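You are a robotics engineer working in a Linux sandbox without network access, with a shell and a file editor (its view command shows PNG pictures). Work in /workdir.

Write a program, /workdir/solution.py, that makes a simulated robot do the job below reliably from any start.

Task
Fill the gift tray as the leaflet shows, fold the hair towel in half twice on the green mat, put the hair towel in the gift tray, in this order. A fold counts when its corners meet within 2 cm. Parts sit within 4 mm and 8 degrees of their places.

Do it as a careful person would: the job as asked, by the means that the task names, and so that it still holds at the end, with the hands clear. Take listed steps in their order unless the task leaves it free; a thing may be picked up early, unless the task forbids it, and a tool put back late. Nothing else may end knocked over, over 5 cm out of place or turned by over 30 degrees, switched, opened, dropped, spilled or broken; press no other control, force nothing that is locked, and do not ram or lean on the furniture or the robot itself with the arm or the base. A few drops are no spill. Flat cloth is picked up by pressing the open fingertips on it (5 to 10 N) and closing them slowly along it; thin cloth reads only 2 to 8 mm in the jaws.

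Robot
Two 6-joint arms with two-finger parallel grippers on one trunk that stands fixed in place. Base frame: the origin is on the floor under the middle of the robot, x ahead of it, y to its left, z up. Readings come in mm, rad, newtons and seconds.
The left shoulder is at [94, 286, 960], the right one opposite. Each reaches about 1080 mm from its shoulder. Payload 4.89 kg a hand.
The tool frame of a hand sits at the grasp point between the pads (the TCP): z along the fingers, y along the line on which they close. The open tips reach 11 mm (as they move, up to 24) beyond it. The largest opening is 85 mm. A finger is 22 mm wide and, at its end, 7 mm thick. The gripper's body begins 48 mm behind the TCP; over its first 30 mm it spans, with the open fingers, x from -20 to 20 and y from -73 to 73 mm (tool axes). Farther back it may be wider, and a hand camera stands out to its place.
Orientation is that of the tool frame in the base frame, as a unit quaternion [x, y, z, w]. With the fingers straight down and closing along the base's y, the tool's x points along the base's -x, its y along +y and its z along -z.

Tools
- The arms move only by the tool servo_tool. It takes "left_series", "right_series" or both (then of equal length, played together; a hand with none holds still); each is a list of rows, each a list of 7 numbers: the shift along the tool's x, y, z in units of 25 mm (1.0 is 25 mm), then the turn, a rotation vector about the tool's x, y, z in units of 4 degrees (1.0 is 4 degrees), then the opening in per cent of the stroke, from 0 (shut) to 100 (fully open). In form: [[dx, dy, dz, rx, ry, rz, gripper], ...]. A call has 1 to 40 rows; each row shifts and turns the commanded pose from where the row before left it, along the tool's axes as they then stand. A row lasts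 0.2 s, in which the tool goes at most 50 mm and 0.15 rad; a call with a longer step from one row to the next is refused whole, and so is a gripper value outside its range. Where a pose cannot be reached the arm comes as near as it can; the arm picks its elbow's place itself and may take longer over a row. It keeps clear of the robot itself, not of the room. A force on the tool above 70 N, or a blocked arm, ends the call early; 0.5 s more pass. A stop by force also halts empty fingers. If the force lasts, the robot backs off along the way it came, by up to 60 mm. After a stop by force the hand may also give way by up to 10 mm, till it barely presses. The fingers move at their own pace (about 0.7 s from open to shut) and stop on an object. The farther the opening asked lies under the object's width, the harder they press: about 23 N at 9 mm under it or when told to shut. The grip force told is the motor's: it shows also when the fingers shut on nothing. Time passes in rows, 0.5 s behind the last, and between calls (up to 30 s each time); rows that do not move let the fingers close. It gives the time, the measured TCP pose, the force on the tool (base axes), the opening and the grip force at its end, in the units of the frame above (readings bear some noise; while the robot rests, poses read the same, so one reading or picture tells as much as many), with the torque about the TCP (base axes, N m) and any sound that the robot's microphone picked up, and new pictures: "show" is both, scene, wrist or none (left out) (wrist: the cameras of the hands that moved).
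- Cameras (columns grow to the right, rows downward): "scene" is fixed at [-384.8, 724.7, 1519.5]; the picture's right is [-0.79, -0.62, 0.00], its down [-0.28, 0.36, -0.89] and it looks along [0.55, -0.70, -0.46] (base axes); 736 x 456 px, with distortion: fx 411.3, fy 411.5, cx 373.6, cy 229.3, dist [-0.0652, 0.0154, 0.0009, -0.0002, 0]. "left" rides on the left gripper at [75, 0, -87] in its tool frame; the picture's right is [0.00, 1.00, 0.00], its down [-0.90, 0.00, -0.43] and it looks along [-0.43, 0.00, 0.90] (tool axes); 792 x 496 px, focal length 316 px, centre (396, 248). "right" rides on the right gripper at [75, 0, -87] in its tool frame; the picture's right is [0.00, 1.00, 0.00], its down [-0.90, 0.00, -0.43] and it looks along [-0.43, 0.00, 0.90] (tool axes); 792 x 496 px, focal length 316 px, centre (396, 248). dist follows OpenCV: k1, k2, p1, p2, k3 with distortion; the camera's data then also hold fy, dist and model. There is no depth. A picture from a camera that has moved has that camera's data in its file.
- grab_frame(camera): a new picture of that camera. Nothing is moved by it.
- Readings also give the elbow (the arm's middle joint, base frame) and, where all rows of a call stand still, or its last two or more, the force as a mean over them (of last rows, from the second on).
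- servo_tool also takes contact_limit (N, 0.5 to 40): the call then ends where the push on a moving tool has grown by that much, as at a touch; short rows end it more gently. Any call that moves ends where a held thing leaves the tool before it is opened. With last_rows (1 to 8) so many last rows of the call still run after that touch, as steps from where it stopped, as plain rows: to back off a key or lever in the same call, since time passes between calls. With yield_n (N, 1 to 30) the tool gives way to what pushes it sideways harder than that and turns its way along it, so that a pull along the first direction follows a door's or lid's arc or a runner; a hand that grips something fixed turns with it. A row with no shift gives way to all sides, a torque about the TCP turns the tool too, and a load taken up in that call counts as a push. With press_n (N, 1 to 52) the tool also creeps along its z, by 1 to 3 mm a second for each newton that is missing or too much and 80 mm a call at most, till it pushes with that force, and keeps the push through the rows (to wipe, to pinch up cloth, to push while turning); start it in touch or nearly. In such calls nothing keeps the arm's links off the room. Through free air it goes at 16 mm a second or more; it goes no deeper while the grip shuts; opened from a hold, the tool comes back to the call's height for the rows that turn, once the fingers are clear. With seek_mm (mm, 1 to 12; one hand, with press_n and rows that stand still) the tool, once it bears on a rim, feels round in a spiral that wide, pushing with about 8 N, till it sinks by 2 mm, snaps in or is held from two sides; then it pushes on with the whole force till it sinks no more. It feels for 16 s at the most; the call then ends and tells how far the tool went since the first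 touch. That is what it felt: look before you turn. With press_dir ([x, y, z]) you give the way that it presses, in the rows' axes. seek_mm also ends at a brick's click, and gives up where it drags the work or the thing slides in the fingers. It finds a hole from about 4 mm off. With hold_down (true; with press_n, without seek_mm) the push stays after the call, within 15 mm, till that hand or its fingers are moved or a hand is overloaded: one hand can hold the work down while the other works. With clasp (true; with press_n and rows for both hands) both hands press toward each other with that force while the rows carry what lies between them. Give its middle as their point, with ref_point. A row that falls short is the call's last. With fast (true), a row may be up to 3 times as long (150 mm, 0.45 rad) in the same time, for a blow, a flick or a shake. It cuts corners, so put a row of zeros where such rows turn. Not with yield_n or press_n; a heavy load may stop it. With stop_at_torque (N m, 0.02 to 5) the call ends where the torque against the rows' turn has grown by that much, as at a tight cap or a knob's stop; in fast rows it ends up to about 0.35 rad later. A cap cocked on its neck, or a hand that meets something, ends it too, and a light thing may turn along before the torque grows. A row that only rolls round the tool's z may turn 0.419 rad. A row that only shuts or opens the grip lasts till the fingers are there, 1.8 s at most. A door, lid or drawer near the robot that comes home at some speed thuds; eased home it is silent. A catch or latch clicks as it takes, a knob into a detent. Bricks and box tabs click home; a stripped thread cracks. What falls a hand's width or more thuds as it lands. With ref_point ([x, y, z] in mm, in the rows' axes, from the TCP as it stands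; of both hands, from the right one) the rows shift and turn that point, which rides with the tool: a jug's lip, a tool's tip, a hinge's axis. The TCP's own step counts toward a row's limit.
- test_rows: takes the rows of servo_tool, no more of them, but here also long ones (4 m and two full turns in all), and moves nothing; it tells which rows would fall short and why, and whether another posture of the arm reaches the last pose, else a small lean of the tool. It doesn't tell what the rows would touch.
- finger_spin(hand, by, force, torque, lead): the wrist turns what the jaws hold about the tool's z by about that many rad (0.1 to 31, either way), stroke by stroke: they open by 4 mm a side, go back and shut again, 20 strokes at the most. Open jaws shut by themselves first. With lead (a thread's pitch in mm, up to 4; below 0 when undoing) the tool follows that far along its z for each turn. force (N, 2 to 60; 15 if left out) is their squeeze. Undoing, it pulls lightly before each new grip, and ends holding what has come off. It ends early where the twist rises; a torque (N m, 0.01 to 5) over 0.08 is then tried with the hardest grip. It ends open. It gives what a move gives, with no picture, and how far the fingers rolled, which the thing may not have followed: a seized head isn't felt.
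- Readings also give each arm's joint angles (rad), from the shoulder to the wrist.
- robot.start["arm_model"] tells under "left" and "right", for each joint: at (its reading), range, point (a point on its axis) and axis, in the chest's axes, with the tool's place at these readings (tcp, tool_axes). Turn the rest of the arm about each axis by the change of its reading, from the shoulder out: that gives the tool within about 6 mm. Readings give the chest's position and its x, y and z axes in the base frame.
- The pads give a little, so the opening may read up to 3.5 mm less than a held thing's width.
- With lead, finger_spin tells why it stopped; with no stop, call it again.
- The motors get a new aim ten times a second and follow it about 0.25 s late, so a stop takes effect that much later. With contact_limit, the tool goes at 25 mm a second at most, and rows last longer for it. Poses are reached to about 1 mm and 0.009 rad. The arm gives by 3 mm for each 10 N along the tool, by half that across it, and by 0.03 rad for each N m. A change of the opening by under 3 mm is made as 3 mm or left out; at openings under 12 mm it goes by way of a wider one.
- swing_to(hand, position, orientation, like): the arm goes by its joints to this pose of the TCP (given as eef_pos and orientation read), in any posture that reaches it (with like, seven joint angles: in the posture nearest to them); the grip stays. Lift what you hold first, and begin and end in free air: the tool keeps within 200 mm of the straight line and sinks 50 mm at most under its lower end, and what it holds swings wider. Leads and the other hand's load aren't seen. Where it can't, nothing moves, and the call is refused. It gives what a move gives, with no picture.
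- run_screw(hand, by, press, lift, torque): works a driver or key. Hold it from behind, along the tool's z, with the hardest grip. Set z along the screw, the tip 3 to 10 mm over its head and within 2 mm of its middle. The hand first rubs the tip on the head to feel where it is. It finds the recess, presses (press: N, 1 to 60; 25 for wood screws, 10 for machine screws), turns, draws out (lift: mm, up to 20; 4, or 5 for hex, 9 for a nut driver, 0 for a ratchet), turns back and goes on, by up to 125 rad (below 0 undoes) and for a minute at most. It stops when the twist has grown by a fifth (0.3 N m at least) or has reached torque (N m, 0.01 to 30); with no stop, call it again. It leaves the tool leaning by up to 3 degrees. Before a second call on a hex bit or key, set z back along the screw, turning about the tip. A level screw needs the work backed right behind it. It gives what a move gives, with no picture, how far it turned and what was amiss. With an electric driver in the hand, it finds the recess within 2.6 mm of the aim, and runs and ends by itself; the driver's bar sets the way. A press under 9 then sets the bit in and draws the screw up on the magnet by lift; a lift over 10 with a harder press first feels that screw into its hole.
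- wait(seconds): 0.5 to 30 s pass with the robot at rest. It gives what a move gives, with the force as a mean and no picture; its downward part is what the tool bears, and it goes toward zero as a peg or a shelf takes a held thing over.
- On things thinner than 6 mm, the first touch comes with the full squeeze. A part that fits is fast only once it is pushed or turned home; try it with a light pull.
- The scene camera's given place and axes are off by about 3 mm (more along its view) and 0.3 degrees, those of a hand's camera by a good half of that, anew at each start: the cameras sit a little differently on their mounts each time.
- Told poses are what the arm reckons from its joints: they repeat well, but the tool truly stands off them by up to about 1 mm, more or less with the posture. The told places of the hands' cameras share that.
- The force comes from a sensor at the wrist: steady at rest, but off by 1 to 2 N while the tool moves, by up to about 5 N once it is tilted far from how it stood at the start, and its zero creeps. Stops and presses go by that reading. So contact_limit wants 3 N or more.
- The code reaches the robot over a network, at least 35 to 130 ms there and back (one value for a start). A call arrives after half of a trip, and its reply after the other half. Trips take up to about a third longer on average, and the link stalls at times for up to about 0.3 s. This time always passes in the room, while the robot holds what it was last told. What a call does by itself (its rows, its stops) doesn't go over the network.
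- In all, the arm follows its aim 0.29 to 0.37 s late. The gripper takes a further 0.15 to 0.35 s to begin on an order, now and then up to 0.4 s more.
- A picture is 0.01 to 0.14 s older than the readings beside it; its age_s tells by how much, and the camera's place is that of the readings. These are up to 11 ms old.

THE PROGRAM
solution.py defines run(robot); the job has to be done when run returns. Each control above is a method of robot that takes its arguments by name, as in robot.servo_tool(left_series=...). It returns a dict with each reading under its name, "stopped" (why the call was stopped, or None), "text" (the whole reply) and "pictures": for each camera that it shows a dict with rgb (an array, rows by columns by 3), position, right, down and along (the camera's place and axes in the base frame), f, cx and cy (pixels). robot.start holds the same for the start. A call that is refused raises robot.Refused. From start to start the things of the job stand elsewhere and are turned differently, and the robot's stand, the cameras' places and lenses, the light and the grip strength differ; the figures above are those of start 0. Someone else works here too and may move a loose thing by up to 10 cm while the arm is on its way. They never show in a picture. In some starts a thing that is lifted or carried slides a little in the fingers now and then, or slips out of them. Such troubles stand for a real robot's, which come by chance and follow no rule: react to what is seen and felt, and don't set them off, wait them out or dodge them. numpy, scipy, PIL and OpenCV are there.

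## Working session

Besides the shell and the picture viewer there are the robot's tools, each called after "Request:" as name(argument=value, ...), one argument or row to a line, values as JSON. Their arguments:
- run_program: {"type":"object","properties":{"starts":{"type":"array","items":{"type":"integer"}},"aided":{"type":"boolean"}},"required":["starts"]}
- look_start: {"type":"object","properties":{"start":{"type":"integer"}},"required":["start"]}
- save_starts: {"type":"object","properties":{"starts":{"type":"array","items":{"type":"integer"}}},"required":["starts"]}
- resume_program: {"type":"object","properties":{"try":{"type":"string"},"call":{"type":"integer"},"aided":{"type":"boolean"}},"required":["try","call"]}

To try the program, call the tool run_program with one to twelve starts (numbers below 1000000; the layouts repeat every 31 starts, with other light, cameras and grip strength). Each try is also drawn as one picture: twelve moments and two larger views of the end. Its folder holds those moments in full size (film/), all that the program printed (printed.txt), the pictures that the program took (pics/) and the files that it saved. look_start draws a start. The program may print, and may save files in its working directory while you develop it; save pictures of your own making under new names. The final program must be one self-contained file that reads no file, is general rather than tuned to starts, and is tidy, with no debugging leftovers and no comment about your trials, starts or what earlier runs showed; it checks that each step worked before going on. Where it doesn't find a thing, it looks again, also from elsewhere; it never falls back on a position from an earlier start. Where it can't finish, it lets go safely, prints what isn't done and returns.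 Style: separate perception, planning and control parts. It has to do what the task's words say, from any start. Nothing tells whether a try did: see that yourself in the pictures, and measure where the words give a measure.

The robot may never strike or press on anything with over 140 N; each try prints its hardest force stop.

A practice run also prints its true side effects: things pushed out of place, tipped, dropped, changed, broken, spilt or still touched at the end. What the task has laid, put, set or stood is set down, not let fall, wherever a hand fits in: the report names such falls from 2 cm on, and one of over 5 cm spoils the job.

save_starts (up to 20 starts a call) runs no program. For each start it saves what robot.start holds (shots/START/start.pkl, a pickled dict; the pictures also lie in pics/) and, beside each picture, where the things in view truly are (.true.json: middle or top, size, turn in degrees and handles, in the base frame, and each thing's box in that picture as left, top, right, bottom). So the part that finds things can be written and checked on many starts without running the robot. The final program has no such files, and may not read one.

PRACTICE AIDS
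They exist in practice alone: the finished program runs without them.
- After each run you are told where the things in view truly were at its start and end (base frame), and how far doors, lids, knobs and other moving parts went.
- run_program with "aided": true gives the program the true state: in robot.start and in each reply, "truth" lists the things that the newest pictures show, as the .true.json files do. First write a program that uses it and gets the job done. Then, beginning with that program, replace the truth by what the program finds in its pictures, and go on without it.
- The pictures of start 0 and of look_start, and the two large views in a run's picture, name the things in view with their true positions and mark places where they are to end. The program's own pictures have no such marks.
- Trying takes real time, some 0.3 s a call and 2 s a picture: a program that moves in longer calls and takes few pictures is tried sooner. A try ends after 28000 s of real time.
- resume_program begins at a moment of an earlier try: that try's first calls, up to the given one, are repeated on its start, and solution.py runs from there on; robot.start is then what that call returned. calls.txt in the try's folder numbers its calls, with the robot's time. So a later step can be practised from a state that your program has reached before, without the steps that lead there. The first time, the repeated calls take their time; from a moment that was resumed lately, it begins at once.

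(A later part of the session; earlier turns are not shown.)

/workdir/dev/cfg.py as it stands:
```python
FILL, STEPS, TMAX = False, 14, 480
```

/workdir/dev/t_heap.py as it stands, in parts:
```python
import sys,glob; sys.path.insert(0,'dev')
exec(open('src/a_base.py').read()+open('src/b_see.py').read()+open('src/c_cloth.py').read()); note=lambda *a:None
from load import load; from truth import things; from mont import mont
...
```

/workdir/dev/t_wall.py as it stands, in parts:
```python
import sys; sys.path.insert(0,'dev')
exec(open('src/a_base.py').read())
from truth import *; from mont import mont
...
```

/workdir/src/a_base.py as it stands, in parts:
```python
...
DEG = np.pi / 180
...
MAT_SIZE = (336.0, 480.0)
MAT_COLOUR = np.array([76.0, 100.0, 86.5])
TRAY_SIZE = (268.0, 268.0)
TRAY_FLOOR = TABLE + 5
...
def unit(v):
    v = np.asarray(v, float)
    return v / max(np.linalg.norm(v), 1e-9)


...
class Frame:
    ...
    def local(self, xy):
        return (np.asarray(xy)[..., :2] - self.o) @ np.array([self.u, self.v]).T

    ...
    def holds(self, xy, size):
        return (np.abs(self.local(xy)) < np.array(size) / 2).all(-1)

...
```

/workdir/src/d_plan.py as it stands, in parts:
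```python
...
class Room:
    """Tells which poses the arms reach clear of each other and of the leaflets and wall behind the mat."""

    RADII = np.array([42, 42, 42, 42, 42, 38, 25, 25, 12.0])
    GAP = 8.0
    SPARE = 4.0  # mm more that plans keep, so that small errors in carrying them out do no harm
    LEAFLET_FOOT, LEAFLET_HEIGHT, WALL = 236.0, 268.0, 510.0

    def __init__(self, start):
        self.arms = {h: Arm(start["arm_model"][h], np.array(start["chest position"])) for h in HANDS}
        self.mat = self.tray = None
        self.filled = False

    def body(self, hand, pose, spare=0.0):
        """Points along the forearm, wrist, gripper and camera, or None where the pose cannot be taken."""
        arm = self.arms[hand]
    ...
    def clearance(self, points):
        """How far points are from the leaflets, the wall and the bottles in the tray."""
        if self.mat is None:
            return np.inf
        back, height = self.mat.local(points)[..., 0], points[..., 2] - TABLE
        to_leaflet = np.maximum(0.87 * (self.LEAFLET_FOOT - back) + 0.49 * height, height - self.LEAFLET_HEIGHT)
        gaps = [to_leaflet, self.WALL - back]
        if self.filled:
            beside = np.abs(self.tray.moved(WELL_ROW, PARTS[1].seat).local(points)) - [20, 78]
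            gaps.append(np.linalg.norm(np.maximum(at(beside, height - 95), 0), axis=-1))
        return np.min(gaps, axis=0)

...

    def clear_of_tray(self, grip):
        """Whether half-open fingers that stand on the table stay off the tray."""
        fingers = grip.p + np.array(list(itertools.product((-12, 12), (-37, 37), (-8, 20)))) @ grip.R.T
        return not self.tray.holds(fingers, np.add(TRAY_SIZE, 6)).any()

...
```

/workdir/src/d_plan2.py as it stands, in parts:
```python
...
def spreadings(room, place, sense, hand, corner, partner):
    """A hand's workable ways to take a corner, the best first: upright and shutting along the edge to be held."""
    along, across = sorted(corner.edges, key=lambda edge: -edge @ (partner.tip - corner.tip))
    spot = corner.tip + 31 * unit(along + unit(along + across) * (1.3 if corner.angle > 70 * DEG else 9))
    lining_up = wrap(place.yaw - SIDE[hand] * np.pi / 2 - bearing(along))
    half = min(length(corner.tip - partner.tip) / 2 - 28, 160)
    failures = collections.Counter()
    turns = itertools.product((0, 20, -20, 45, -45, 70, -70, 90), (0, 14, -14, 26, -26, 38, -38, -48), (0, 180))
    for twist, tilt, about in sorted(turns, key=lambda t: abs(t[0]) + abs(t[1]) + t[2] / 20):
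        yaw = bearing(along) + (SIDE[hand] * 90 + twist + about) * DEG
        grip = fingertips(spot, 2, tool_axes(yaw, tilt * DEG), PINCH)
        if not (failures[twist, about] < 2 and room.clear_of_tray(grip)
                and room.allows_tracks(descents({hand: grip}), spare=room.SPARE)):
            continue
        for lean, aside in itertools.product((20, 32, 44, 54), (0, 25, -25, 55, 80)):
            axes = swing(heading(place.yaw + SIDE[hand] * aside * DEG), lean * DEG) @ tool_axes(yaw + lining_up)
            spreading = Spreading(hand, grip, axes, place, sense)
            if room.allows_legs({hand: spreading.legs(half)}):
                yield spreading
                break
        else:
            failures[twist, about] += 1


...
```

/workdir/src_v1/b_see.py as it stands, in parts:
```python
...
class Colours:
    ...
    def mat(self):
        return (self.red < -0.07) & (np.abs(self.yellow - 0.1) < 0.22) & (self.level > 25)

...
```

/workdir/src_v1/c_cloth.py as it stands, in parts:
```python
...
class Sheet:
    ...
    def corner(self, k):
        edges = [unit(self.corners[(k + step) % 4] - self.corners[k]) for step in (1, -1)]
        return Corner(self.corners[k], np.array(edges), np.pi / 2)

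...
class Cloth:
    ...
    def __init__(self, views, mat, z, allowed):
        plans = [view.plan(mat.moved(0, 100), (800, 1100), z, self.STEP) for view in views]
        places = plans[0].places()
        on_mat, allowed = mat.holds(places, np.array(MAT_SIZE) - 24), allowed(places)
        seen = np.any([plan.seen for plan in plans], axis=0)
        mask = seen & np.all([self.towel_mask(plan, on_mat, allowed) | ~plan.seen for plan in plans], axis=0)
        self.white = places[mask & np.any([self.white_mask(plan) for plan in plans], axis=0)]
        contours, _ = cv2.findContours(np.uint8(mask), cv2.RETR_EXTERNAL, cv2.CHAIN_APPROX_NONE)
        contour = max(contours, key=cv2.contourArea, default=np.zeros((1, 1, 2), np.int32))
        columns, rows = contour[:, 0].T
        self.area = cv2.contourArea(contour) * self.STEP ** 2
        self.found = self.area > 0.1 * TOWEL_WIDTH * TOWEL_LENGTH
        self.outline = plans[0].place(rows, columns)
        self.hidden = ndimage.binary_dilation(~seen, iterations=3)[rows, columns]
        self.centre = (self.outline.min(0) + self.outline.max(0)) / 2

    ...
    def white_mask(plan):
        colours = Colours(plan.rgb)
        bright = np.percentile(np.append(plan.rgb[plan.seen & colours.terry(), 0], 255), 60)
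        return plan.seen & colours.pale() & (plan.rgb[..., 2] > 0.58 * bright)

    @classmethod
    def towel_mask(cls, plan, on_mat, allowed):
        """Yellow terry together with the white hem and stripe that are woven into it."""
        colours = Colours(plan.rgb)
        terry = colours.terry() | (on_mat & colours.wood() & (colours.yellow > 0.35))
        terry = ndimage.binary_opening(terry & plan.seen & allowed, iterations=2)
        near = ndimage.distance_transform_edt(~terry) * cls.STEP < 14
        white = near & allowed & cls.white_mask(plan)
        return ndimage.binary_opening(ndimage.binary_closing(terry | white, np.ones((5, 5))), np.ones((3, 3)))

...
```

View /workdir/view/a.png

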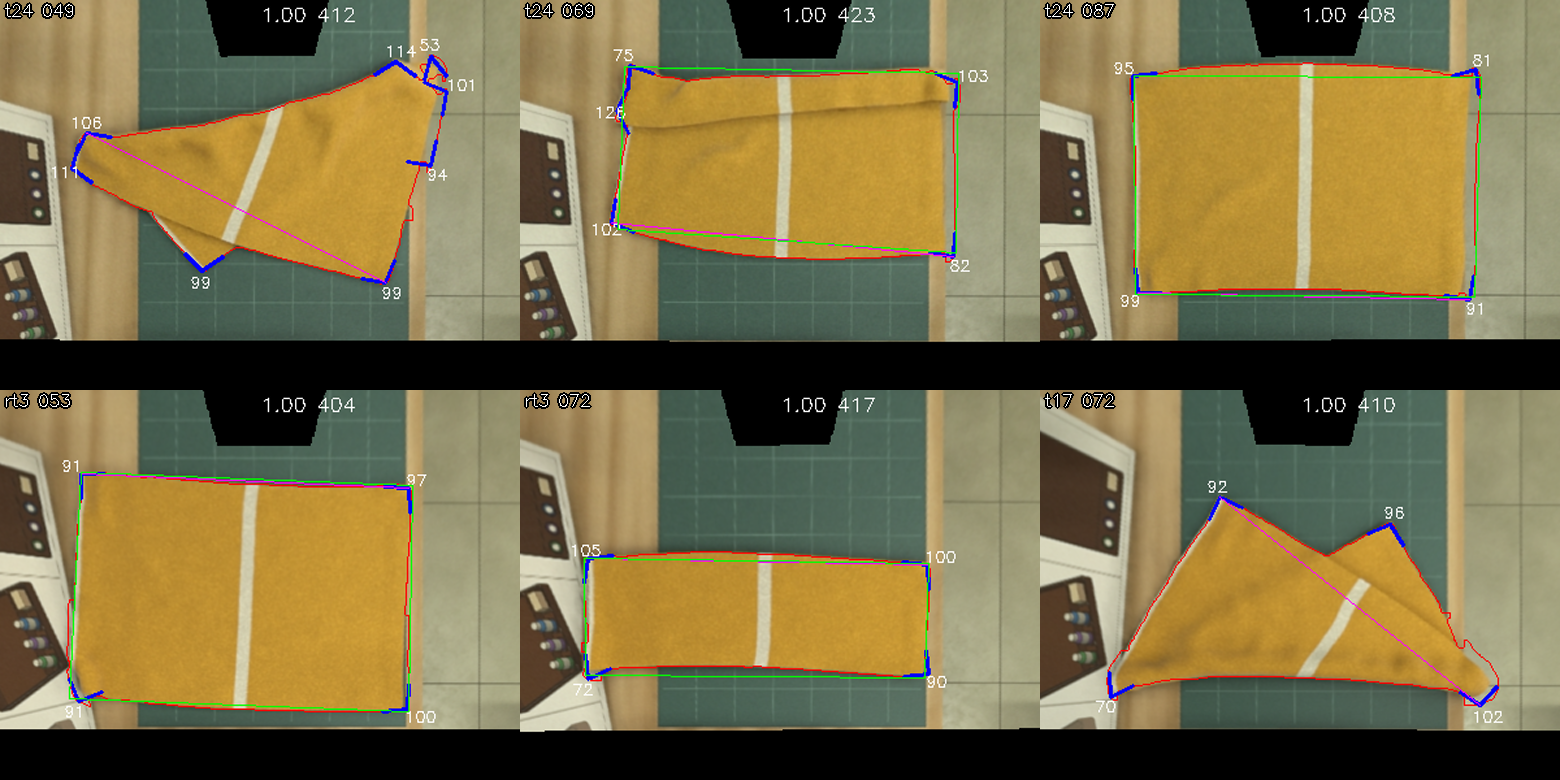

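```bash
cd /workdir && python3 - <<'P'
s=open('src/c_cloth.py').read()
s=s.replace('''        on_mat, allowed = mat.holds(places, np.array(MAT_SIZE) - 24), allowed(places)
''','''        on_mat, allowed = mat.holds(places, np.array(MAT_SIZE) - 24), allowed(places)
        back = mat.local(places)[..., 0]
        on_table = (back > TABLE_EDGE + 3) & (back < LEAFLET_FOOT)
''')
s=s.replace("self.towel_mask(plan, on_mat, allowed)","self.towel_mask(plan, on_mat, on_table, allowed)").replace("def towel_mask(cls, plan, on_mat, allowed)","def towel_mask(cls, plan, on_mat, on_table, allowed)")
s=s.replace('''        white = near & allowed & cls.white_mask(plan)
''','''        white = cls.white_mask(plan)
        broad = ndimage.binary_dilation(ndimage.binary_opening(white & ~on_mat, np.ones((15, 15))), iterations=3)
        white &= near & allowed & on_table & ~broad
''')
open('src/c_cloth.py','w').write(s)
s=open('src/a_base.py').read()
s=s.replace("TRAY_SIZE = (268.0","TABLE_EDGE, LEAFLET_FOOT, LEAFLET_HEIGHT, WALL = -193.0, 236.0, 268.0, 510.0  # along u, from the mat's middle\nTRAY_SIZE = (268.0")
open('src/a_base.py','w').write(s)
s=open('src/d_plan.py').read()
s=s.replace("    LEAFLET_FOOT, LEAFLET_HEIGHT, WALL = 236.0, 268.0, 510.0\n","").replace("self.LEAFLET_","LEAFLET_").replace("self.WALL","WALL")
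open('src/d_plan.py','w').write(s)
P
bash dev/b.sh dev/cfg.py dev/x2.py; rm -f view/a.png && python3 dev/t_run.py -c 3 -s 0.8 037_start24:3:6 037_start3:2:4 037_start17:5:6
```

```text
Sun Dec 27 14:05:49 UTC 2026
```

View /workdir/view/a.png

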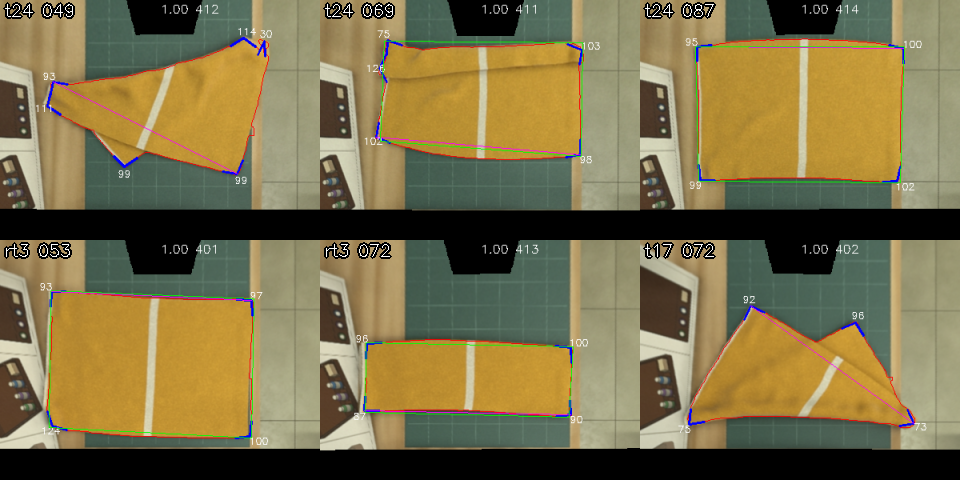

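```bash
cd /workdir && python3 - <<'P'
s=open('src/d_plan.py').read()
s=s.replace('''    def clear_of_tray(self, grip):
        """Whether half-open fingers that stand on the table stay off the tray."""''','''    def has_footing(self, grip):
        """Whether half-open fingers at a grip stand on the table, and off the tray."""''')
s=s.replace("return not self.tray.holds(fingers, np.add(TRAY_SIZE, 6)).any()","return not self.tray.holds(fingers, np.add(TRAY_SIZE, 6)).any() and self.mat.local(fingers)[:, 0].min() > TABLE_EDGE - 10")
open('src/d_plan.py','w').write(s)
s=open('src/d_plan2.py').read().replace("clear_of_tray","has_footing")
s=s.replace('''    spot = corner.tip + 31 * unit(along + unit(along + across) * (1.3 if corner.angle > 70 * DEG else 9))
''','''    inward = unit(along + unit(along + across) * (1.3 if corner.angle > 70 * DEG else 9))
    spots = corner.tip + np.outer([31, 42, 55, 70], inward)
    spot = spots[np.argmax(room.mat.local(spots)[:, 0] > TABLE_EDGE + 16)]
''')
open('src/d_plan2.py','w').write(s)
P
bash dev/b.sh dev/cfg.py dev/x2.py; python3 dev/dry.py 3 17 0
```

```text
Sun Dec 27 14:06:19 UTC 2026
3 [855. 175.] 90 [16. 62.] o+10,20/0,20 nip o-114,20/0,44 o-114,20/0,44 o+114,20/14,20 F1(97,36,90,(0.8,-8,-24,180),(1.0,16,8,0)) f2 [l,0,0,24] spine r 14s
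17 [855.  75.] 90 [16. 62.] slide l [-146.   22.] 0 o+10,20/0,20 nip o-114,32/0,32 o-126,32/0,32 o+126,20/14,20 F1(97,36,90,(0.6,-16,-32,180),(1.0,8,8,0)) f2 [l,0,0,24] spine r 15s
0 [ 775. -155.] 0 [18.  0.] o-10,32/14,20 nip o+114,20/0,20 o-10,32/0,20 o+114,20/0,20 F1(28,0,0,(1.0,8,8,0),(1.0,8,8,0)) f2 [r,0,0,0] spine l 6s
```

Request:
run_program(
  starts=[623,637,638,644,620,621,625,629,632,634,648,640],
  aided=true,
)

```text
start 623: the program ran to its end; ended at 408 s after 155 calls; force stops 1, the hardest at 70 N; side effects: none; picture: runs/039_start623/film.png
truly, at the start (base frame, mm): mini shampoo middle [336.0, 19.0, 782.0], turned -123.0 degrees; mini conditioner middle [392.0, 36.0, 782.0], turned -1.0 degrees; mini shower gel middle [477.0, 52.0, 782.0], turned 20.0 degrees; wrapped soap middle [572.0, 35.0, 760.0], turned -25.0 degrees; hair towel middle [873.0, 176.0, 766.0], its own corners [[882.0, 167.0, 745.0], [936.0, 310.0, 752.0], [815.0, 239.0, 781.0], [762.0, 43.0, 745.0]], 30% lying open; gift tray top [465.0, 264.0, 745.0], turned -90.0 degrees; gift leaflet middle [732.0, 515.0, 873.0], turned 11.0 degrees; gift tray middle [465.0, 230.0, 757.0], turned -90.0 degrees
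truly, at the end (base frame, mm): mini shampoo middle [336.0, 19.0, 782.0], turned -123.0 degrees; mini conditioner middle [392.0, 36.0, 782.0], turned -1.0 degrees; mini shower gel middle [477.0, 52.0, 782.0], turned 20.0 degrees; wrapped soap middle [571.0, 35.0, 760.0], turned -25.0 degrees; hair towel middle [932.0, 265.0, 754.0], its own corners [[1021.0, 324.0, 745.0], [1007.0, 326.0, 745.0], [1044.0, 323.0, 753.0], [1046.0, 326.0, 745.0]], 26% lying open; green mat top [855.0, 175.0, 742.0], turned 0.0 degrees; gift leaflet middle [732.0, 515.0, 873.0], turned 11.0 degrees; gift tray middle [465.0, 230.0, 757.0], turned -90.0 degrees
truly, parts that move: red mailer left inner wall turns from 90 (shut) to 0 (open) degrees: -0 at the start, -0 to -0 on the way, -0 at the end; red mailer left back ear turns from 90 (shut) to 0 (open) degrees: 0 at the start, 0 to 0 on the way, 0 at the end; red mailer left lid wing turns from 90 (shut) to 0 (open) degrees: 0 at the start, 0 to 0 on the way, 0 at the end; red mailer left outer wall turns from 90 (shut) to 0 (open) degrees: -0 at the start, -0 to -0 on the way, -0 at the end; red mailer left front ear turns from 90 (shut) to 0 (open) degrees: -0 at the start, -0 to -0 on the way, -0 at the end; red mailer back wall turns from 90 (shut) to 0 (open) degrees: -0 at the start, -0 to -0 on the way, -0 at the end; red mailer lid turns from 90 (shut) to 0 (open) degrees: -0 at the start, -0 to -0 on the way, -0 at the end; red mailer tuck flap turns from 90 (shut) to 0 (open) degrees: -0 at the start, -0 to -0 on the way, -0 at the end
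shift 2.5 2.0 0.94
t14 a0.30 (56,71) 
  open-1 [(1,33),(3,35)] [4.3, 4.3];  half 174 [3.6, 4.1];t61 a0.51  
  open-1 [(0,30),(3,8)] [4.3, 9.1];  half 159 [4.1, 7.9];t102 a0.79 (2,19) [218,221,386,405] [[30,-8],[-3,-9],[-1,1],[37,0]]
  open+1 [(1,36),(2,36)] [3.1, 9.1];  half 168 [3.1, 4.3];t143 a0.97 (7,13) [271,269,411,389] [[-2,-4],[1,1],[0,3],[-1,0]]
  open+1 [(1,38),(2,43)] [4.1, 6.0];  half 161 [4.1, 6.0];t190 a0.96 (3,14) [271,265,410,386] [[-1,-6],[0,-9],[1,3],[-1,-1]]
  open-1 [(0,35),(3,39)] [6.7, 5.3];  half 168 [6.0, 2.9];t239 a0.97 (8,12) [271,269,396,411] [[-4,-4],[-2,-4],[1,2],[-4,-3]]
 F1 (65,20,88,(0.8,-8,-32,180),(1.0,24,8,0))  f1 [6.0, 4.3];t283 a0.52 (6,14) [140,139,418,428] [[-5,3],[-3,17],[-9,7],[-5,-9]]
  f2 ['l', 0, 0, 24] [9.1];t304 a0.28 (6,8) [138,140,225,220] S39 [[-4,26],[-2,40],[-1,1],[-4,3]]
SETBACK the arms cannot take that way
t330 a0.28 (6,7) [138,141,224,219] S39 [[-4,25],[-2,39],[-1,1],[-4,2]]
SETBACK the arms cannot take that way
t357 a0.28 (5,7) [138,139,224,220] S39 [[-4,26],[-2,40],[-1,1],[-4,3]]
SETBACK the arms cannot take that way
t384 a0.28 (5,8) [138,139,224,220] S39 [[-4,26],[-2,40],[-1,1],[-4,3]]
SETBACK the arms cannot take that way

start 637: the program ran to its end; ended at 520 s after 174 calls; force stops 0; side effects: none; picture: runs/039_start637/film.png
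truly, at the start (base frame, mm): mini shampoo middle [328.0, -40.0, 782.0], turned 164.0 degrees; mini conditioner middle [441.0, -79.0, 782.0], turned 117.0 degrees; mini shower gel middle [508.0, -53.0, 782.0], turned 59.0 degrees; wrapped soap middle [574.0, -64.0, 760.0], turned -1.0 degrees; hair towel middle [955.0, 61.0, 763.0], its own corners [[966.0, 45.0, 745.0], [1069.0, 152.0, 746.0], [835.0, 146.0, 745.0], [810.0, -13.0, 745.0]], 34% lying open; green mat top [855.0, 75.0, 742.0], turned 0.0 degrees; gift tray top [465.0, 164.0, 745.0], turned -90.0 degrees; gift tray middle [465.0, 130.0, 757.0], turned -90.0 degrees; gift leaflet middle [760.0, 409.0, 873.0], turned -4.0 degrees
truly, at the end (base frame, mm): mini shampoo middle [328.0, -40.0, 782.0], turned 164.0 degrees; mini conditioner middle [441.0, -79.0, 782.0], turned 117.0 degrees; mini shower gel middle [508.0, -53.0, 782.0], turned 59.0 degrees; wrapped soap middle [574.0, -64.0, 760.0], turned -1.0 degrees; hair towel middle [860.0, 109.0, 751.0], its own corners [[939.0, 279.0, 770.0], [938.0, 282.0, 764.0], [932.0, -80.0, 745.0], [684.0, -29.0, 777.0]], 60% lying open; green mat top [855.0, 75.0, 742.0], turned 0.0 degrees; gift tray top [465.0, 164.0, 745.0], turned -90.0 degrees; gift leaflet middle [760.0, 409.0, 873.0], turned -4.0 degrees; red mailer left inner wall middle [1261.0, 33.0, 741.0], turned to -0.0 degrees (shut 90.0, open 0.0)
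truly, parts that move: red mailer left inner wall turns from 90 (shut) to 0 (open) degrees: -0 at the start, -0 to -0 on the way, -0 at the end; red mailer left wall top turns from 90 (shut) to 0 (open) degrees: -0 at the start, -0 to -0 on the way, -0 at the end; red mailer left back ear turns from 90 (shut) to 0 (open) degrees: 0 at the start, 0 to 0 on the way, 0 at the end; red mailer left outer wall turns from 90 (shut) to 0 (open) degrees: -0 at the start, -0 to -0 on the way, -0 at the end; red mailer left lid wing turns from 90 (shut) to 0 (open) degrees: 0 at the start, 0 to 0 on the way, 0 at the end; red mailer left front ear turns from 90 (shut) to 0 (open) degrees: -0 at the start, -0 to -0 on the way, -0 at the end; red mailer back wall turns from 90 (shut) to 0 (open) degrees: -0 at the start, -0 to -0 on the way, -0 at the end; red mailer lid turns from 90 (shut) to 0 (open) degrees: -0 at the start, -0 to -0 on the way, -0 at the end
shift -4.0 -4.0 0.94
t16 a0.34  
  MISS r 0.0 [6.0];  MISS r 2.8 [6.0, 2.8];SETBACK the fingers did not get hold of the towel
t77 a0.38  
  slide l [-146.   43.] 0 [];t92 a0.53 (19,29) 
  open-1 [(1,36),(3,32)] [3.6, 4.0];  half 173 [2.8, 4.0];t136 a0.53  
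nip  open+1 [(0,30),(3,41)] [3.6, 5.2];  half 165 [3.2, 4.8];t174 a0.98 (3,15) [253,276,404,403] [[0,-9],[-4,1],[1,2],[-1,3]]
  open+1 [(0,33),(3,34)] [4.4, 6.4];  half 171 [4.4, 4.0];t222 a0.99 (4,14) [272,269,417,392] [[-1,0],[-2,-3],[-2,6],[-1,1]]
 F1 (81,20,91,(0.4,-8,-32,180),(1.0,8,8,0))  f1 [3.6, 5.2];t266 a0.52 (7,12) [142,138,424,428] [[-6,16],[-4,5],[-3,5],[0,-5]]
  f2 ['l', 0, 0, 34] [9.2];t286 a0.25 (6,7) [142,141,197,205] S68 [[-9,14],[-5,4],[4,33],[-4,72]]
  slide l [-138.  -87.] 0 [];t303 a0.26 (6,6) [151,143,196,204] S68 [[-18,12],[-14,2],[-4,31],[-13,70]]
  MISS l 0.0 [];nip  open+1 [(3,101),(0,124)] [13.2, 4.0];SETBACK the towel slipped from the fingers
t367 a0.24 (12,8) [143,135,172,209] S41 [[-32,165],[-33,199],[-17,188],[-19,204]]
  open+1 [(2,16),(3,168)] [8.4, 10.8];  half 89 [7.2, 9.6];SETBACK the arms cannot take that way
t431 a0.35  
  open-1 [(0,29),(3,50)] [8.4, 7.6];  half 167 [7.6, 7.2];t475 a0.52  
  open+1 [(0,28),(2,32)] [8.4, 4.4];  half 169 [8.0, 4.4];

start 638: the program ran to its end; ended at 338 s after 120 calls; force stops 0; side effects: none; picture: runs/039_start638/film.png
truly, at the start (base frame, mm): mini shampoo middle [330.0, -89.0, 782.0], turned 41.0 degrees; mini conditioner middle [432.0, -75.0, 782.0], turned -3.0 degrees; mini shower gel middle [497.0, -56.0, 782.0], turned -2.0 degrees; wrapped soap middle [561.0, -56.0, 760.0], turned -17.0 degrees; hair towel middle [905.0, 54.0, 763.0], its own corners [[912.0, 45.0, 746.0], [1016.0, 150.0, 746.0], [797.0, 144.0, 745.0], [758.0, -53.0, 745.0]], 35% lying open; green mat top [855.0, 75.0, 742.0], turned 0.0 degrees; gift tray top [465.0, 164.0, 745.0], turned -90.0 degrees; gift leaflet middle [796.0, 433.0, 873.0], turned -10.0 degrees; gift tray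 middle [465.0, 130.0, 757.0], turned -90.0 degrees
truly, at the end (base frame, mm): mini shampoo middle [330.0, -89.0, 782.0], turned 41.0 degrees; mini conditioner middle [432.0, -75.0, 782.0], turned -3.0 degrees; mini shower gel middle [497.0, -56.0, 782.0], turned -2.0 degrees; wrapped soap middle [561.0, -56.0, 760.0], turned -17.0 degrees; hair towel middle [927.0, 175.0, 758.0], its own corners [[1031.0, 220.0, 745.0], [1031.0, 231.0, 751.0], [1047.0, 215.0, 777.0], [991.0, 222.0, 795.0]], 26% lying open; green mat top [855.0, 75.0, 742.0], turned 0.0 degrees; gift tray top [465.0, 164.0, 745.0], turned -90.0 degrees; gift leaflet middle [796.0, 433.0, 873.0], turned -10.0 degrees; red mailer left inner wall middle [1261.0, 33.0, 741.0], turned to -0.0 degrees (shut 90.0, open 0.0); red mailer left wall top middle [1290.0, 33.0, 741.0], turned to -0.0 degrees (shut 90.0, open 0.0); red mailer left lid wing middle [1339.0, 188.0, 741.0], turned to 0.0 degrees (shut 90.0, open 0.0); red mailer left back ear middle [1328.0, 109.0, 741.0], turned to 0.0 degrees (shut 90.0, open 0.0); red mailer left outer wall middle [1320.0, 33.0, 741.0], turned to -0.0 degrees (shut 90.0, open 0.0); red mailer left front ear middle [1328.0, -44.0, 741.0], turned to -0.0 degrees (shut 90.0, open 0.0); red mailer lid middle [1435.0, 187.0, 741.0], turned to -0.0 degrees (shut 90.0, open 0.0); red mailer tuck flap middle [1435.0, 260.0, 741.0], turned to -0.0 degrees (shut 90.0, open 0.0)
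truly, parts that move: red mailer left inner wall turns from 90 (shut) to 0 (open) degrees: -0 at the start, -0 to -0 on the way, -0 at the end; red mailer left back ear turns from 90 (shut) to 0 (open) degrees: 0 at the start, 0 to 0 on the way, 0 at the end; red mailer left outer wall turns from 90 (shut) to 0 (open) degrees: -0 at the start, -0 to -0 on the way, -0 at the end; red mailer left lid wing turns from 90 (shut) to 0 (open) degrees: 0 at the start, 0 to 0 on the way, 0 at the end; red mailer left front ear turns from 90 (shut) to 0 (open) degrees: -0 at the start, -0 to -0 on the way, -0 at the end; red mailer back wall turns from 90 (shut) to 0 (open) degrees: -0 at the start, -0 to -0 on the way, -0 at the end; red mailer lid turns from 90 (shut) to 0 (open) degrees: -0 at the start, -0 to -0 on the way, -0 at the end; red mailer tuck flap turns from 90 (shut) to 0 (open) degrees: -0 at the start, -0 to -0 on the way, -0 at the end
shift -4.5 -3.5 0.93
t21 a0.36  
  open-1 [(1,35),(3,31)] [7.0, 6.7];  half 186 [6.3, 6.3];t77 a0.50  
  slide l [ 68. -60.] 0 [];t91 a0.55  
  open+1 [(0,31),(3,62)] [5.9, 10.7];  half 164 [4.4, 8.9];t140 a0.79  
  open-1 [(1,29),(2,41)] [7.8, 7.8];  half 164 [6.3, 6.7];t189 a0.98 (3,13) [271,272,395,413] [[5,-5],[3,-4],[0,-1],[0,-1]]
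 F1 (81,20,92,(0.4,-8,-32,180),(1.0,8,8,0))  f1 [6.3, 7.8];t240 a0.51 (5,18) [138,141,402,410] [[-18,1],[-6,0],[-16,5],[-11,4]]
  f2 ['l', 0, 0, 24] [9.6];t261 a0.26 (9,13) [125,146,201,212] S56 [[-7,17],[4,19],[-9,1],[-10,57]]
SETBACK the arms cannot take that way
t280 a0.26 (7,13) [125,147,201,213] S56 [[-6,17],[4,18],[-9,0],[-10,57]]
SETBACK the arms cannot take that way
t303 a0.26 (8,14) [125,146,201,214] S56 [[-6,18],[5,19],[-9,1],[-9,57]]
SETBACK the arms cannot take that way
t322 a0.26 (7,12) [125,147,201,212] S56 [[-6,16],[5,18],[-9,0],[-10,56]]
SETBACK the arms cannot take that way

start 644: the program ran to its end; ended at 331 s after 109 calls; force stops 0; side effects: none; picture: runs/039_start644/film.png
truly, at the start (base frame, mm): mini shampoo middle [320.0, -67.0, 782.0], turned 47.0 degrees; mini conditioner middle [429.0, -54.0, 782.0], turned -29.0 degrees; mini shower gel middle [505.0, -71.0, 782.0], turned -100.0 degrees; wrapped soap middle [563.0, -78.0, 760.0], turned -4.0 degrees; hair towel middle [949.0, 51.0, 765.0], its own corners [[957.0, 43.0, 745.0], [1040.0, 167.0, 747.0], [870.0, 121.0, 746.0], [828.0, -71.0, 745.0]], 30% lying open; green mat top [855.0, 75.0, 742.0], turned 0.0 degrees; gift tray top [465.0, 164.0, 745.0], turned -90.0 degrees; gift leaflet middle [675.0, 425.0, 873.0], turned 5.0 degrees; gift tray middle [465.0, 130.0, 757.0], turned -90.0 degrees
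truly, at the end (base frame, mm): mini shampoo middle [320.0, -67.0, 782.0], turned 47.0 degrees; mini conditioner middle [429.0, -54.0, 782.0], turned -29.0 degrees; mini shower gel middle [505.0, -71.0, 782.0], turned -100.0 degrees; wrapped soap middle [563.0, -78.0, 760.0], turned -4.0 degrees; hair towel middle [436.0, 169.0, 757.0], its own corners [[517.0, 228.0, 748.0], [531.0, 229.0, 748.0], [546.0, 238.0, 748.0], [540.0, 236.0, 758.0]], 27% lying open; green mat top [855.0, 75.0, 742.0], turned 0.0 degrees; gift tray top [465.0, 164.0, 745.0], turned -90.0 degrees; gift tray middle [465.0, 130.0, 757.0], turned -90.0 degrees; gift leaflet middle [675.0, 425.0, 873.0], turned 5.0 degrees
truly, parts that move: red mailer left inner wall turns from 90 (shut) to 0 (open) degrees: -0 at the start, -0 to -0 on the way, -0 at the end; red mailer left wall top turns from 90 (shut) to 0 (open) degrees: -0 at the start, -0 to -0 on the way, -0 at the end; red mailer left back ear turns from 90 (shut) to 0 (open) degrees: 0 at the start, 0 to 0 on the way, 0 at the end; red mailer left outer wall turns from 90 (shut) to 0 (open) degrees: -0 at the start, -0 to -0 on the way, -0 at the end; red mailer left lid wing turns from 90 (shut) to 0 (open) degrees: 0 at the start, 0 to 0 on the way, 0 at the end; red mailer left front ear turns from 90 (shut) to 0 (open) degrees: -0 at the start, -0 to -0 on the way, -0 at the end; red mailer back wall turns from 90 (shut) to 0 (open) degrees: -0 at the start, -0 to -0 on the way, -0 at the end; red mailer lid turns from 90 (shut) to 0 (open) degrees: -0 at the start, -0 to -0 on the way, -0 at the end
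shift -4.0 -4.5 0.94
t18 a0.31  
  open+1 [(1,36),(3,32)] [6.9, 6.9];  half 190 [3.9, 7.1];t73 a0.57  
  open-1 [(1,65),(2,31)] [8.1, 7.6];  half 175 [6.4, 6.4];t121 a0.89 (18,36) 
  open+1 [(0,46),(3,29)] [4.8, 8.5];  half 165 [4.4, 3.7];t164 a0.97 (3,13) [271,270,412,390] [[0,-3],[2,1],[-4,6],[-2,1]]
  open-1 [(1,39),(2,36)] [7.1, 8.1];  half 167 [3.7, 4.4];t217 a0.96 (3,14) [271,266,392,412] [[-1,-3],[2,-3],[-1,2],[-2,4]]
 F1 (97,20,90,(0.4,-8,-32,180),(1.0,8,8,0))  f1 [3.9, 6.0];t262 a0.52 (7,8) [141,139,419,426] [[-7,13],[-4,3],[-6,3],[-4,-6]]
  f2 ['l', 0, 12, 34] [9.9];t283 a0.28 (6,5) [144,141,225,214] S33 [[-11,31],[-1,0],[-6,22],[0,12]]
  spine r [9.9];TRAY S 31 [[64, -50], [65, -64], [74, -79], [72, -73]]

start 620: the program ran to its end; ended at 281 s after 102 calls; force stops 1, the hardest at 70 N; side effects: none; picture: runs/039_start620/film.png
truly, at the start (base frame, mm): mini shampoo middle [654.0, 365.0, 782.0], turned 115.0 degrees; mini conditioner middle [629.0, 277.0, 782.0], turned 74.0 degrees; mini shower gel middle [655.0, 218.0, 782.0], turned -85.0 degrees; wrapped soap middle [635.0, 143.0, 760.0], turned 158.0 degrees; hair towel middle [795.0, -185.0, 762.0], its own corners [[793.0, -189.0, 746.0], [919.0, -281.0, 749.0], [865.0, -75.0, 745.0], [678.0, -76.0, 745.0]], 38% lying open; green mat top [775.0, -155.0, 742.0], turned -90.0 degrees; gift tray top [864.0, 235.0, 745.0], turned 180.0 degrees; gift tray middle [830.0, 235.0, 757.0], turned 180.0 degrees; red mailer left inner wall middle [733.0, -561.0, 741.0], turned to -0.0 degrees (shut 90.0, open 0.0)
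truly, at the end (base frame, mm): mini shampoo middle [654.0, 365.0, 782.0], turned 115.0 degrees; mini conditioner middle [629.0, 277.0, 782.0], turned 74.0 degrees; mini shower gel middle [655.0, 218.0, 782.0], turned -85.0 degrees; wrapped soap middle [635.0, 143.0, 760.0], turned 158.0 degrees; hair towel middle [862.0, 265.0, 758.0], its own corners [[941.0, 187.0, 748.0], [910.0, 160.0, 749.0], [939.0, 174.0, 753.0], [937.0, 169.0, 764.0]], 27% lying open; green mat top [775.0, -155.0, 742.0], turned -90.0 degrees; gift tray top [864.0, 235.0, 745.0], turned 180.0 degrees; gift tray middle [830.0, 235.0, 757.0], turned 180.0 degrees; gift leaflet middle [1113.0, -10.0, 873.0], turned -89.0 degrees; red mailer left front ear middle [656.0, -628.0, 741.0], turned to -0.0 degrees (shut 90.0, open 0.0); red mailer left inner wall middle [733.0, -561.0, 741.0], turned to -0.0 degrees (shut 90.0, open 0.0); red mailer left wall top middle [733.0, -590.0, 741.0], turned to -0.0 degrees (shut 90.0, open 0.0)
truly, parts that move: red mailer left inner wall turns from 90 (shut) to 0 (open) degrees: -0 at the start, -0 to -0 on the way, -0 at the end; red mailer left outer wall turns from 90 (shut) to 0 (open) degrees: -0 at the start, -0 to -0 on the way, -0 at the end; red mailer left front ear turns from 90 (shut) to 0 (open) degrees: -0 at the start, -0 to -0 on the way, -0 at the end; red mailer left back ear turns from 90 (shut) to 0 (open) degrees: 0 at the start, 0 to 0 on the way, 0 at the end; red mailer left wall top turns from 90 (shut) to 0 (open) degrees: -0 at the start, -0 to -0 on the way, -0 at the end; red mailer left lid wing turns from 90 (shut) to 0 (open) degrees: 0 at the start, 0 to 0 on the way, 0 at the end; red mailer front wall turns from 90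 (shut) to 0 (open) degrees: 0 at the start, 0 to 0 on the way, 0 at the end; red mailer lid turns from 90 (shut) to 0 (open) degrees: -0 at the start, -0 to -0 on the way, -0 at the end
shift -0.5 4.5 0.93
t14 a0.39  
  open-1 [(3,32),(1,30)] [7.6, 4.0];  half 174 [7.2, 3.6];t57 a0.57  
  open+1 [(2,34),(1,35)] [6.1, 8.3];  half 166 [4.0, 7.6];t102 a0.81  
  open-1 [(3,33),(0,29)] [4.0, 4.7];  half 166 [4.0, 4.0];t143 a0.98 (3,13) [273,259,377,417] [[-2,3],[-1,-1],[0,-1],[4,11]]
  open+1 [(2,34),(1,31)] [10.1, 4.3];  half 174 [3.6, 4.3];t184 a1.01 (5,8) [278,279,416,403] [[0,1],[-3,1],[-5,2],[0,2]]
 F1 (22,-26,0,(1.0,8,8,0),(1.0,8,8,0))  f1 [3.6, 7.2];t222 a0.53 (13,15) [144,141,424,428] [[5,14],[-24,-9],[-6,-1],[-3,-20]]
  f2 ['r', 0, 0, 0] [8.6];t248 a0.28 (11,7) [151,148,218,213] S37 [[-1,27],[-29,3],[-4,9],[-7,4]]
  spine l [8.6];TRAY S 41 [[75, -43], [44, -70], [73, -56], [71, -61]]

start 621: the program ran to its end; ended at 490 s after 179 calls; force stops 0; side effects: none; picture: runs/039_start621/film.png
truly, at the start (base frame, mm): mini shampoo middle [714.0, 299.0, 782.0], turned 91.0 degrees; mini conditioner middle [701.0, 216.0, 782.0], turned -80.0 degrees; mini shower gel middle [664.0, 279.0, 782.0], turned -3.0 degrees; wrapped soap middle [698.0, 83.0, 760.0], turned -158.0 degrees; hair towel middle [853.0, -282.0, 763.0], its own corners [[838.0, -298.0, 745.0], [966.0, -384.0, 747.0], [918.0, -146.0, 745.0], [731.0, -173.0, 745.0]], 34% lying open; green mat top [825.0, -205.0, 742.0], turned -90.0 degrees; gift tray top [914.0, 185.0, 745.0], turned 180.0 degrees; gift tray middle [880.0, 185.0, 757.0], turned 180.0 degrees
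truly, at the end (base frame, mm): mini shampoo middle [714.0, 299.0, 782.0], turned 91.0 degrees; mini conditioner middle [701.0, 216.0, 782.0], turned -80.0 degrees; mini shower gel middle [664.0, 279.0, 782.0], turned -3.0 degrees; wrapped soap middle [698.0, 83.0, 760.0], turned -158.0 degrees; hair towel middle [847.0, -302.0, 754.0], its own corners [[922.0, -387.0, 745.0], [890.0, -408.0, 747.0], [918.0, -402.0, 750.0], [914.0, -403.0, 761.0]], 27% lying open; green mat top [825.0, -205.0, 742.0], turned -90.0 degrees; gift tray top [914.0, 185.0, 745.0], turned 180.0 degrees
truly, parts that move: red mailer left inner wall turns from 90 (shut) to 0 (open) degrees: -0 at the start, -0 to -0 on the way, -0 at the end; red mailer left front ear turns from 90 (shut) to 0 (open) degrees: -0 at the start, -0 to -0 on the way, -0 at the end; red mailer left outer wall turns from 90 (shut) to 0 (open) degrees: -0 at the start, -0 to -0 on the way, -0 at the end; red mailer left back ear turns from 90 (shut) to 0 (open) degrees: 0 at the start, 0 to 0 on the way, 0 at the end; red mailer left wall top turns from 90 (shut) to 0 (open) degrees: -0 at the start, -0 to -0 on the way, -0 at the end; red mailer left lid wing turns from 90 (shut) to 0 (open) degrees: 0 at the start, 0 to 0 on the way, 0 at the end; red mailer lid turns from 90 (shut) to 0 (open) degrees: -0 at the start, -0 to -0 on the way, -0 at the end; red mailer front wall turns from 90 (shut) to 0 (open) degrees: 0 at the start, 0 to 0 on the way, 0 at the end
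shift -1.5 1.0 0.95
t15 a0.34  
  open-1 [(3,29),(1,32)] [5.9, 5.9];  half 173 [5.9, 3.2];t69 a0.57  
  open+1 [(2,38),(1,11)] [6.8, 14.0];  half 142 [4.3, 12.4];t117 a0.62  
  MISS r 0.0 [4.1];nip  open-1 [(3,33),(1,27)] [3.5, 8.9];  half 174 [3.2, 6.5];t174 a0.58  
  open+1 [(2,38),(1,32)] [6.8, 6.8];  half 162 [4.9, 6.5];t224 a0.83  
  open+1 [(2,23),(0,32)] [6.5, 6.5];  half 192 [6.5, 4.3];t276 a0.66  
  MISS r 0.0 [3.2];nip  open-1 [(3,32),(0,33)] [3.2, 7.3];  half 168 [2.7, 4.9];t331 a0.98 (2,10) [270,273,396,416] [[-1,-3],[-1,-1],[1,0],[-2,1]]
 F1 (3,4,0,(1.0,8,8,0),(1.0,8,8,0))  f1 [4.1, 8.4];t369 a0.53 (13,13) [144,140,422,421] [[7,12],[-24,-10],[-6,2],[-2,-14]]
  f2 ['r', 12, 12, 0] [10.5];t390 a0.28 (11,7) [152,147,217,213] S38 [[2,20],[-29,-1],[-1,5],[-5,4]]
SETBACK the arms cannot take that way
t415 a0.28 (11,7) [152,147,214,213] S38 [[2,21],[-30,-1],[-2,6],[-6,4]]
SETBACK the arms cannot take that way
t440 a0.28 (11,7) [151,147,215,213] S38 [[2,20],[-29,-2],[-1,5],[-5,4]]
SETBACK the arms cannot take that way
t468 a0.28 (11,7) [151,148,215,213] S38 [[2,21],[-30,-1],[-2,5],[-6,4]]
SETBACK the arms cannot take that way

start 625: the program ran to its end; ended at 398 s after 137 calls; force stops 0; side effects: none; picture: runs/039_start625/film.png
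truly, at the start (base frame, mm): mini shampoo middle [683.0, 524.0, 782.0], turned 173.0 degrees; mini conditioner middle [700.0, 468.0, 782.0], turned -31.0 degrees; mini shower gel middle [664.0, 380.0, 782.0], turned 32.0 degrees; wrapped soap middle [685.0, 306.0, 760.0], turned 170.0 degrees; hair towel middle [816.0, -4.0, 765.0], its own corners [[794.0, -12.0, 745.0], [906.0, -112.0, 746.0], [900.0, 17.0, 763.0], [745.0, 147.0, 745.0]], 30% lying open; green mat top [825.0, -5.0, 742.0], turned -90.0 degrees; gift tray top [914.0, 385.0, 745.0], turned 180.0 degrees; gift tray middle [880.0, 385.0, 757.0], turned 180.0 degrees
truly, at the end (base frame, mm): mini shampoo middle [683.0, 524.0, 782.0], turned 173.0 degrees; mini conditioner middle [700.0, 468.0, 782.0], turned -31.0 degrees; mini shower gel middle [664.0, 380.0, 782.0], turned 32.0 degrees; wrapped soap middle [685.0, 306.0, 760.0], turned 170.0 degrees; hair towel middle [929.0, 409.0, 757.0], its own corners [[1001.0, 313.0, 751.0], [1004.0, 324.0, 748.0], [1002.0, 325.0, 766.0], [1001.0, 310.0, 763.0]], 26% lying open; green mat top [825.0, -5.0, 742.0], turned -90.0 degrees; gift tray top [914.0, 385.0, 745.0], turned 180.0 degrees; gift tray middle [880.0, 385.0, 757.0], turned 180.0 degrees; gift leaflet middle [1156.0, 162.0, 873.0], turned -89.0 degrees; red mailer left front ear middle [706.0, -478.0, 741.0], turned to -0.0 degrees (shut 90.0, open 0.0); red mailer front wall middle [705.0, -585.0, 741.0], turned to 0.0 degrees (shut 90.0, open 0.0)
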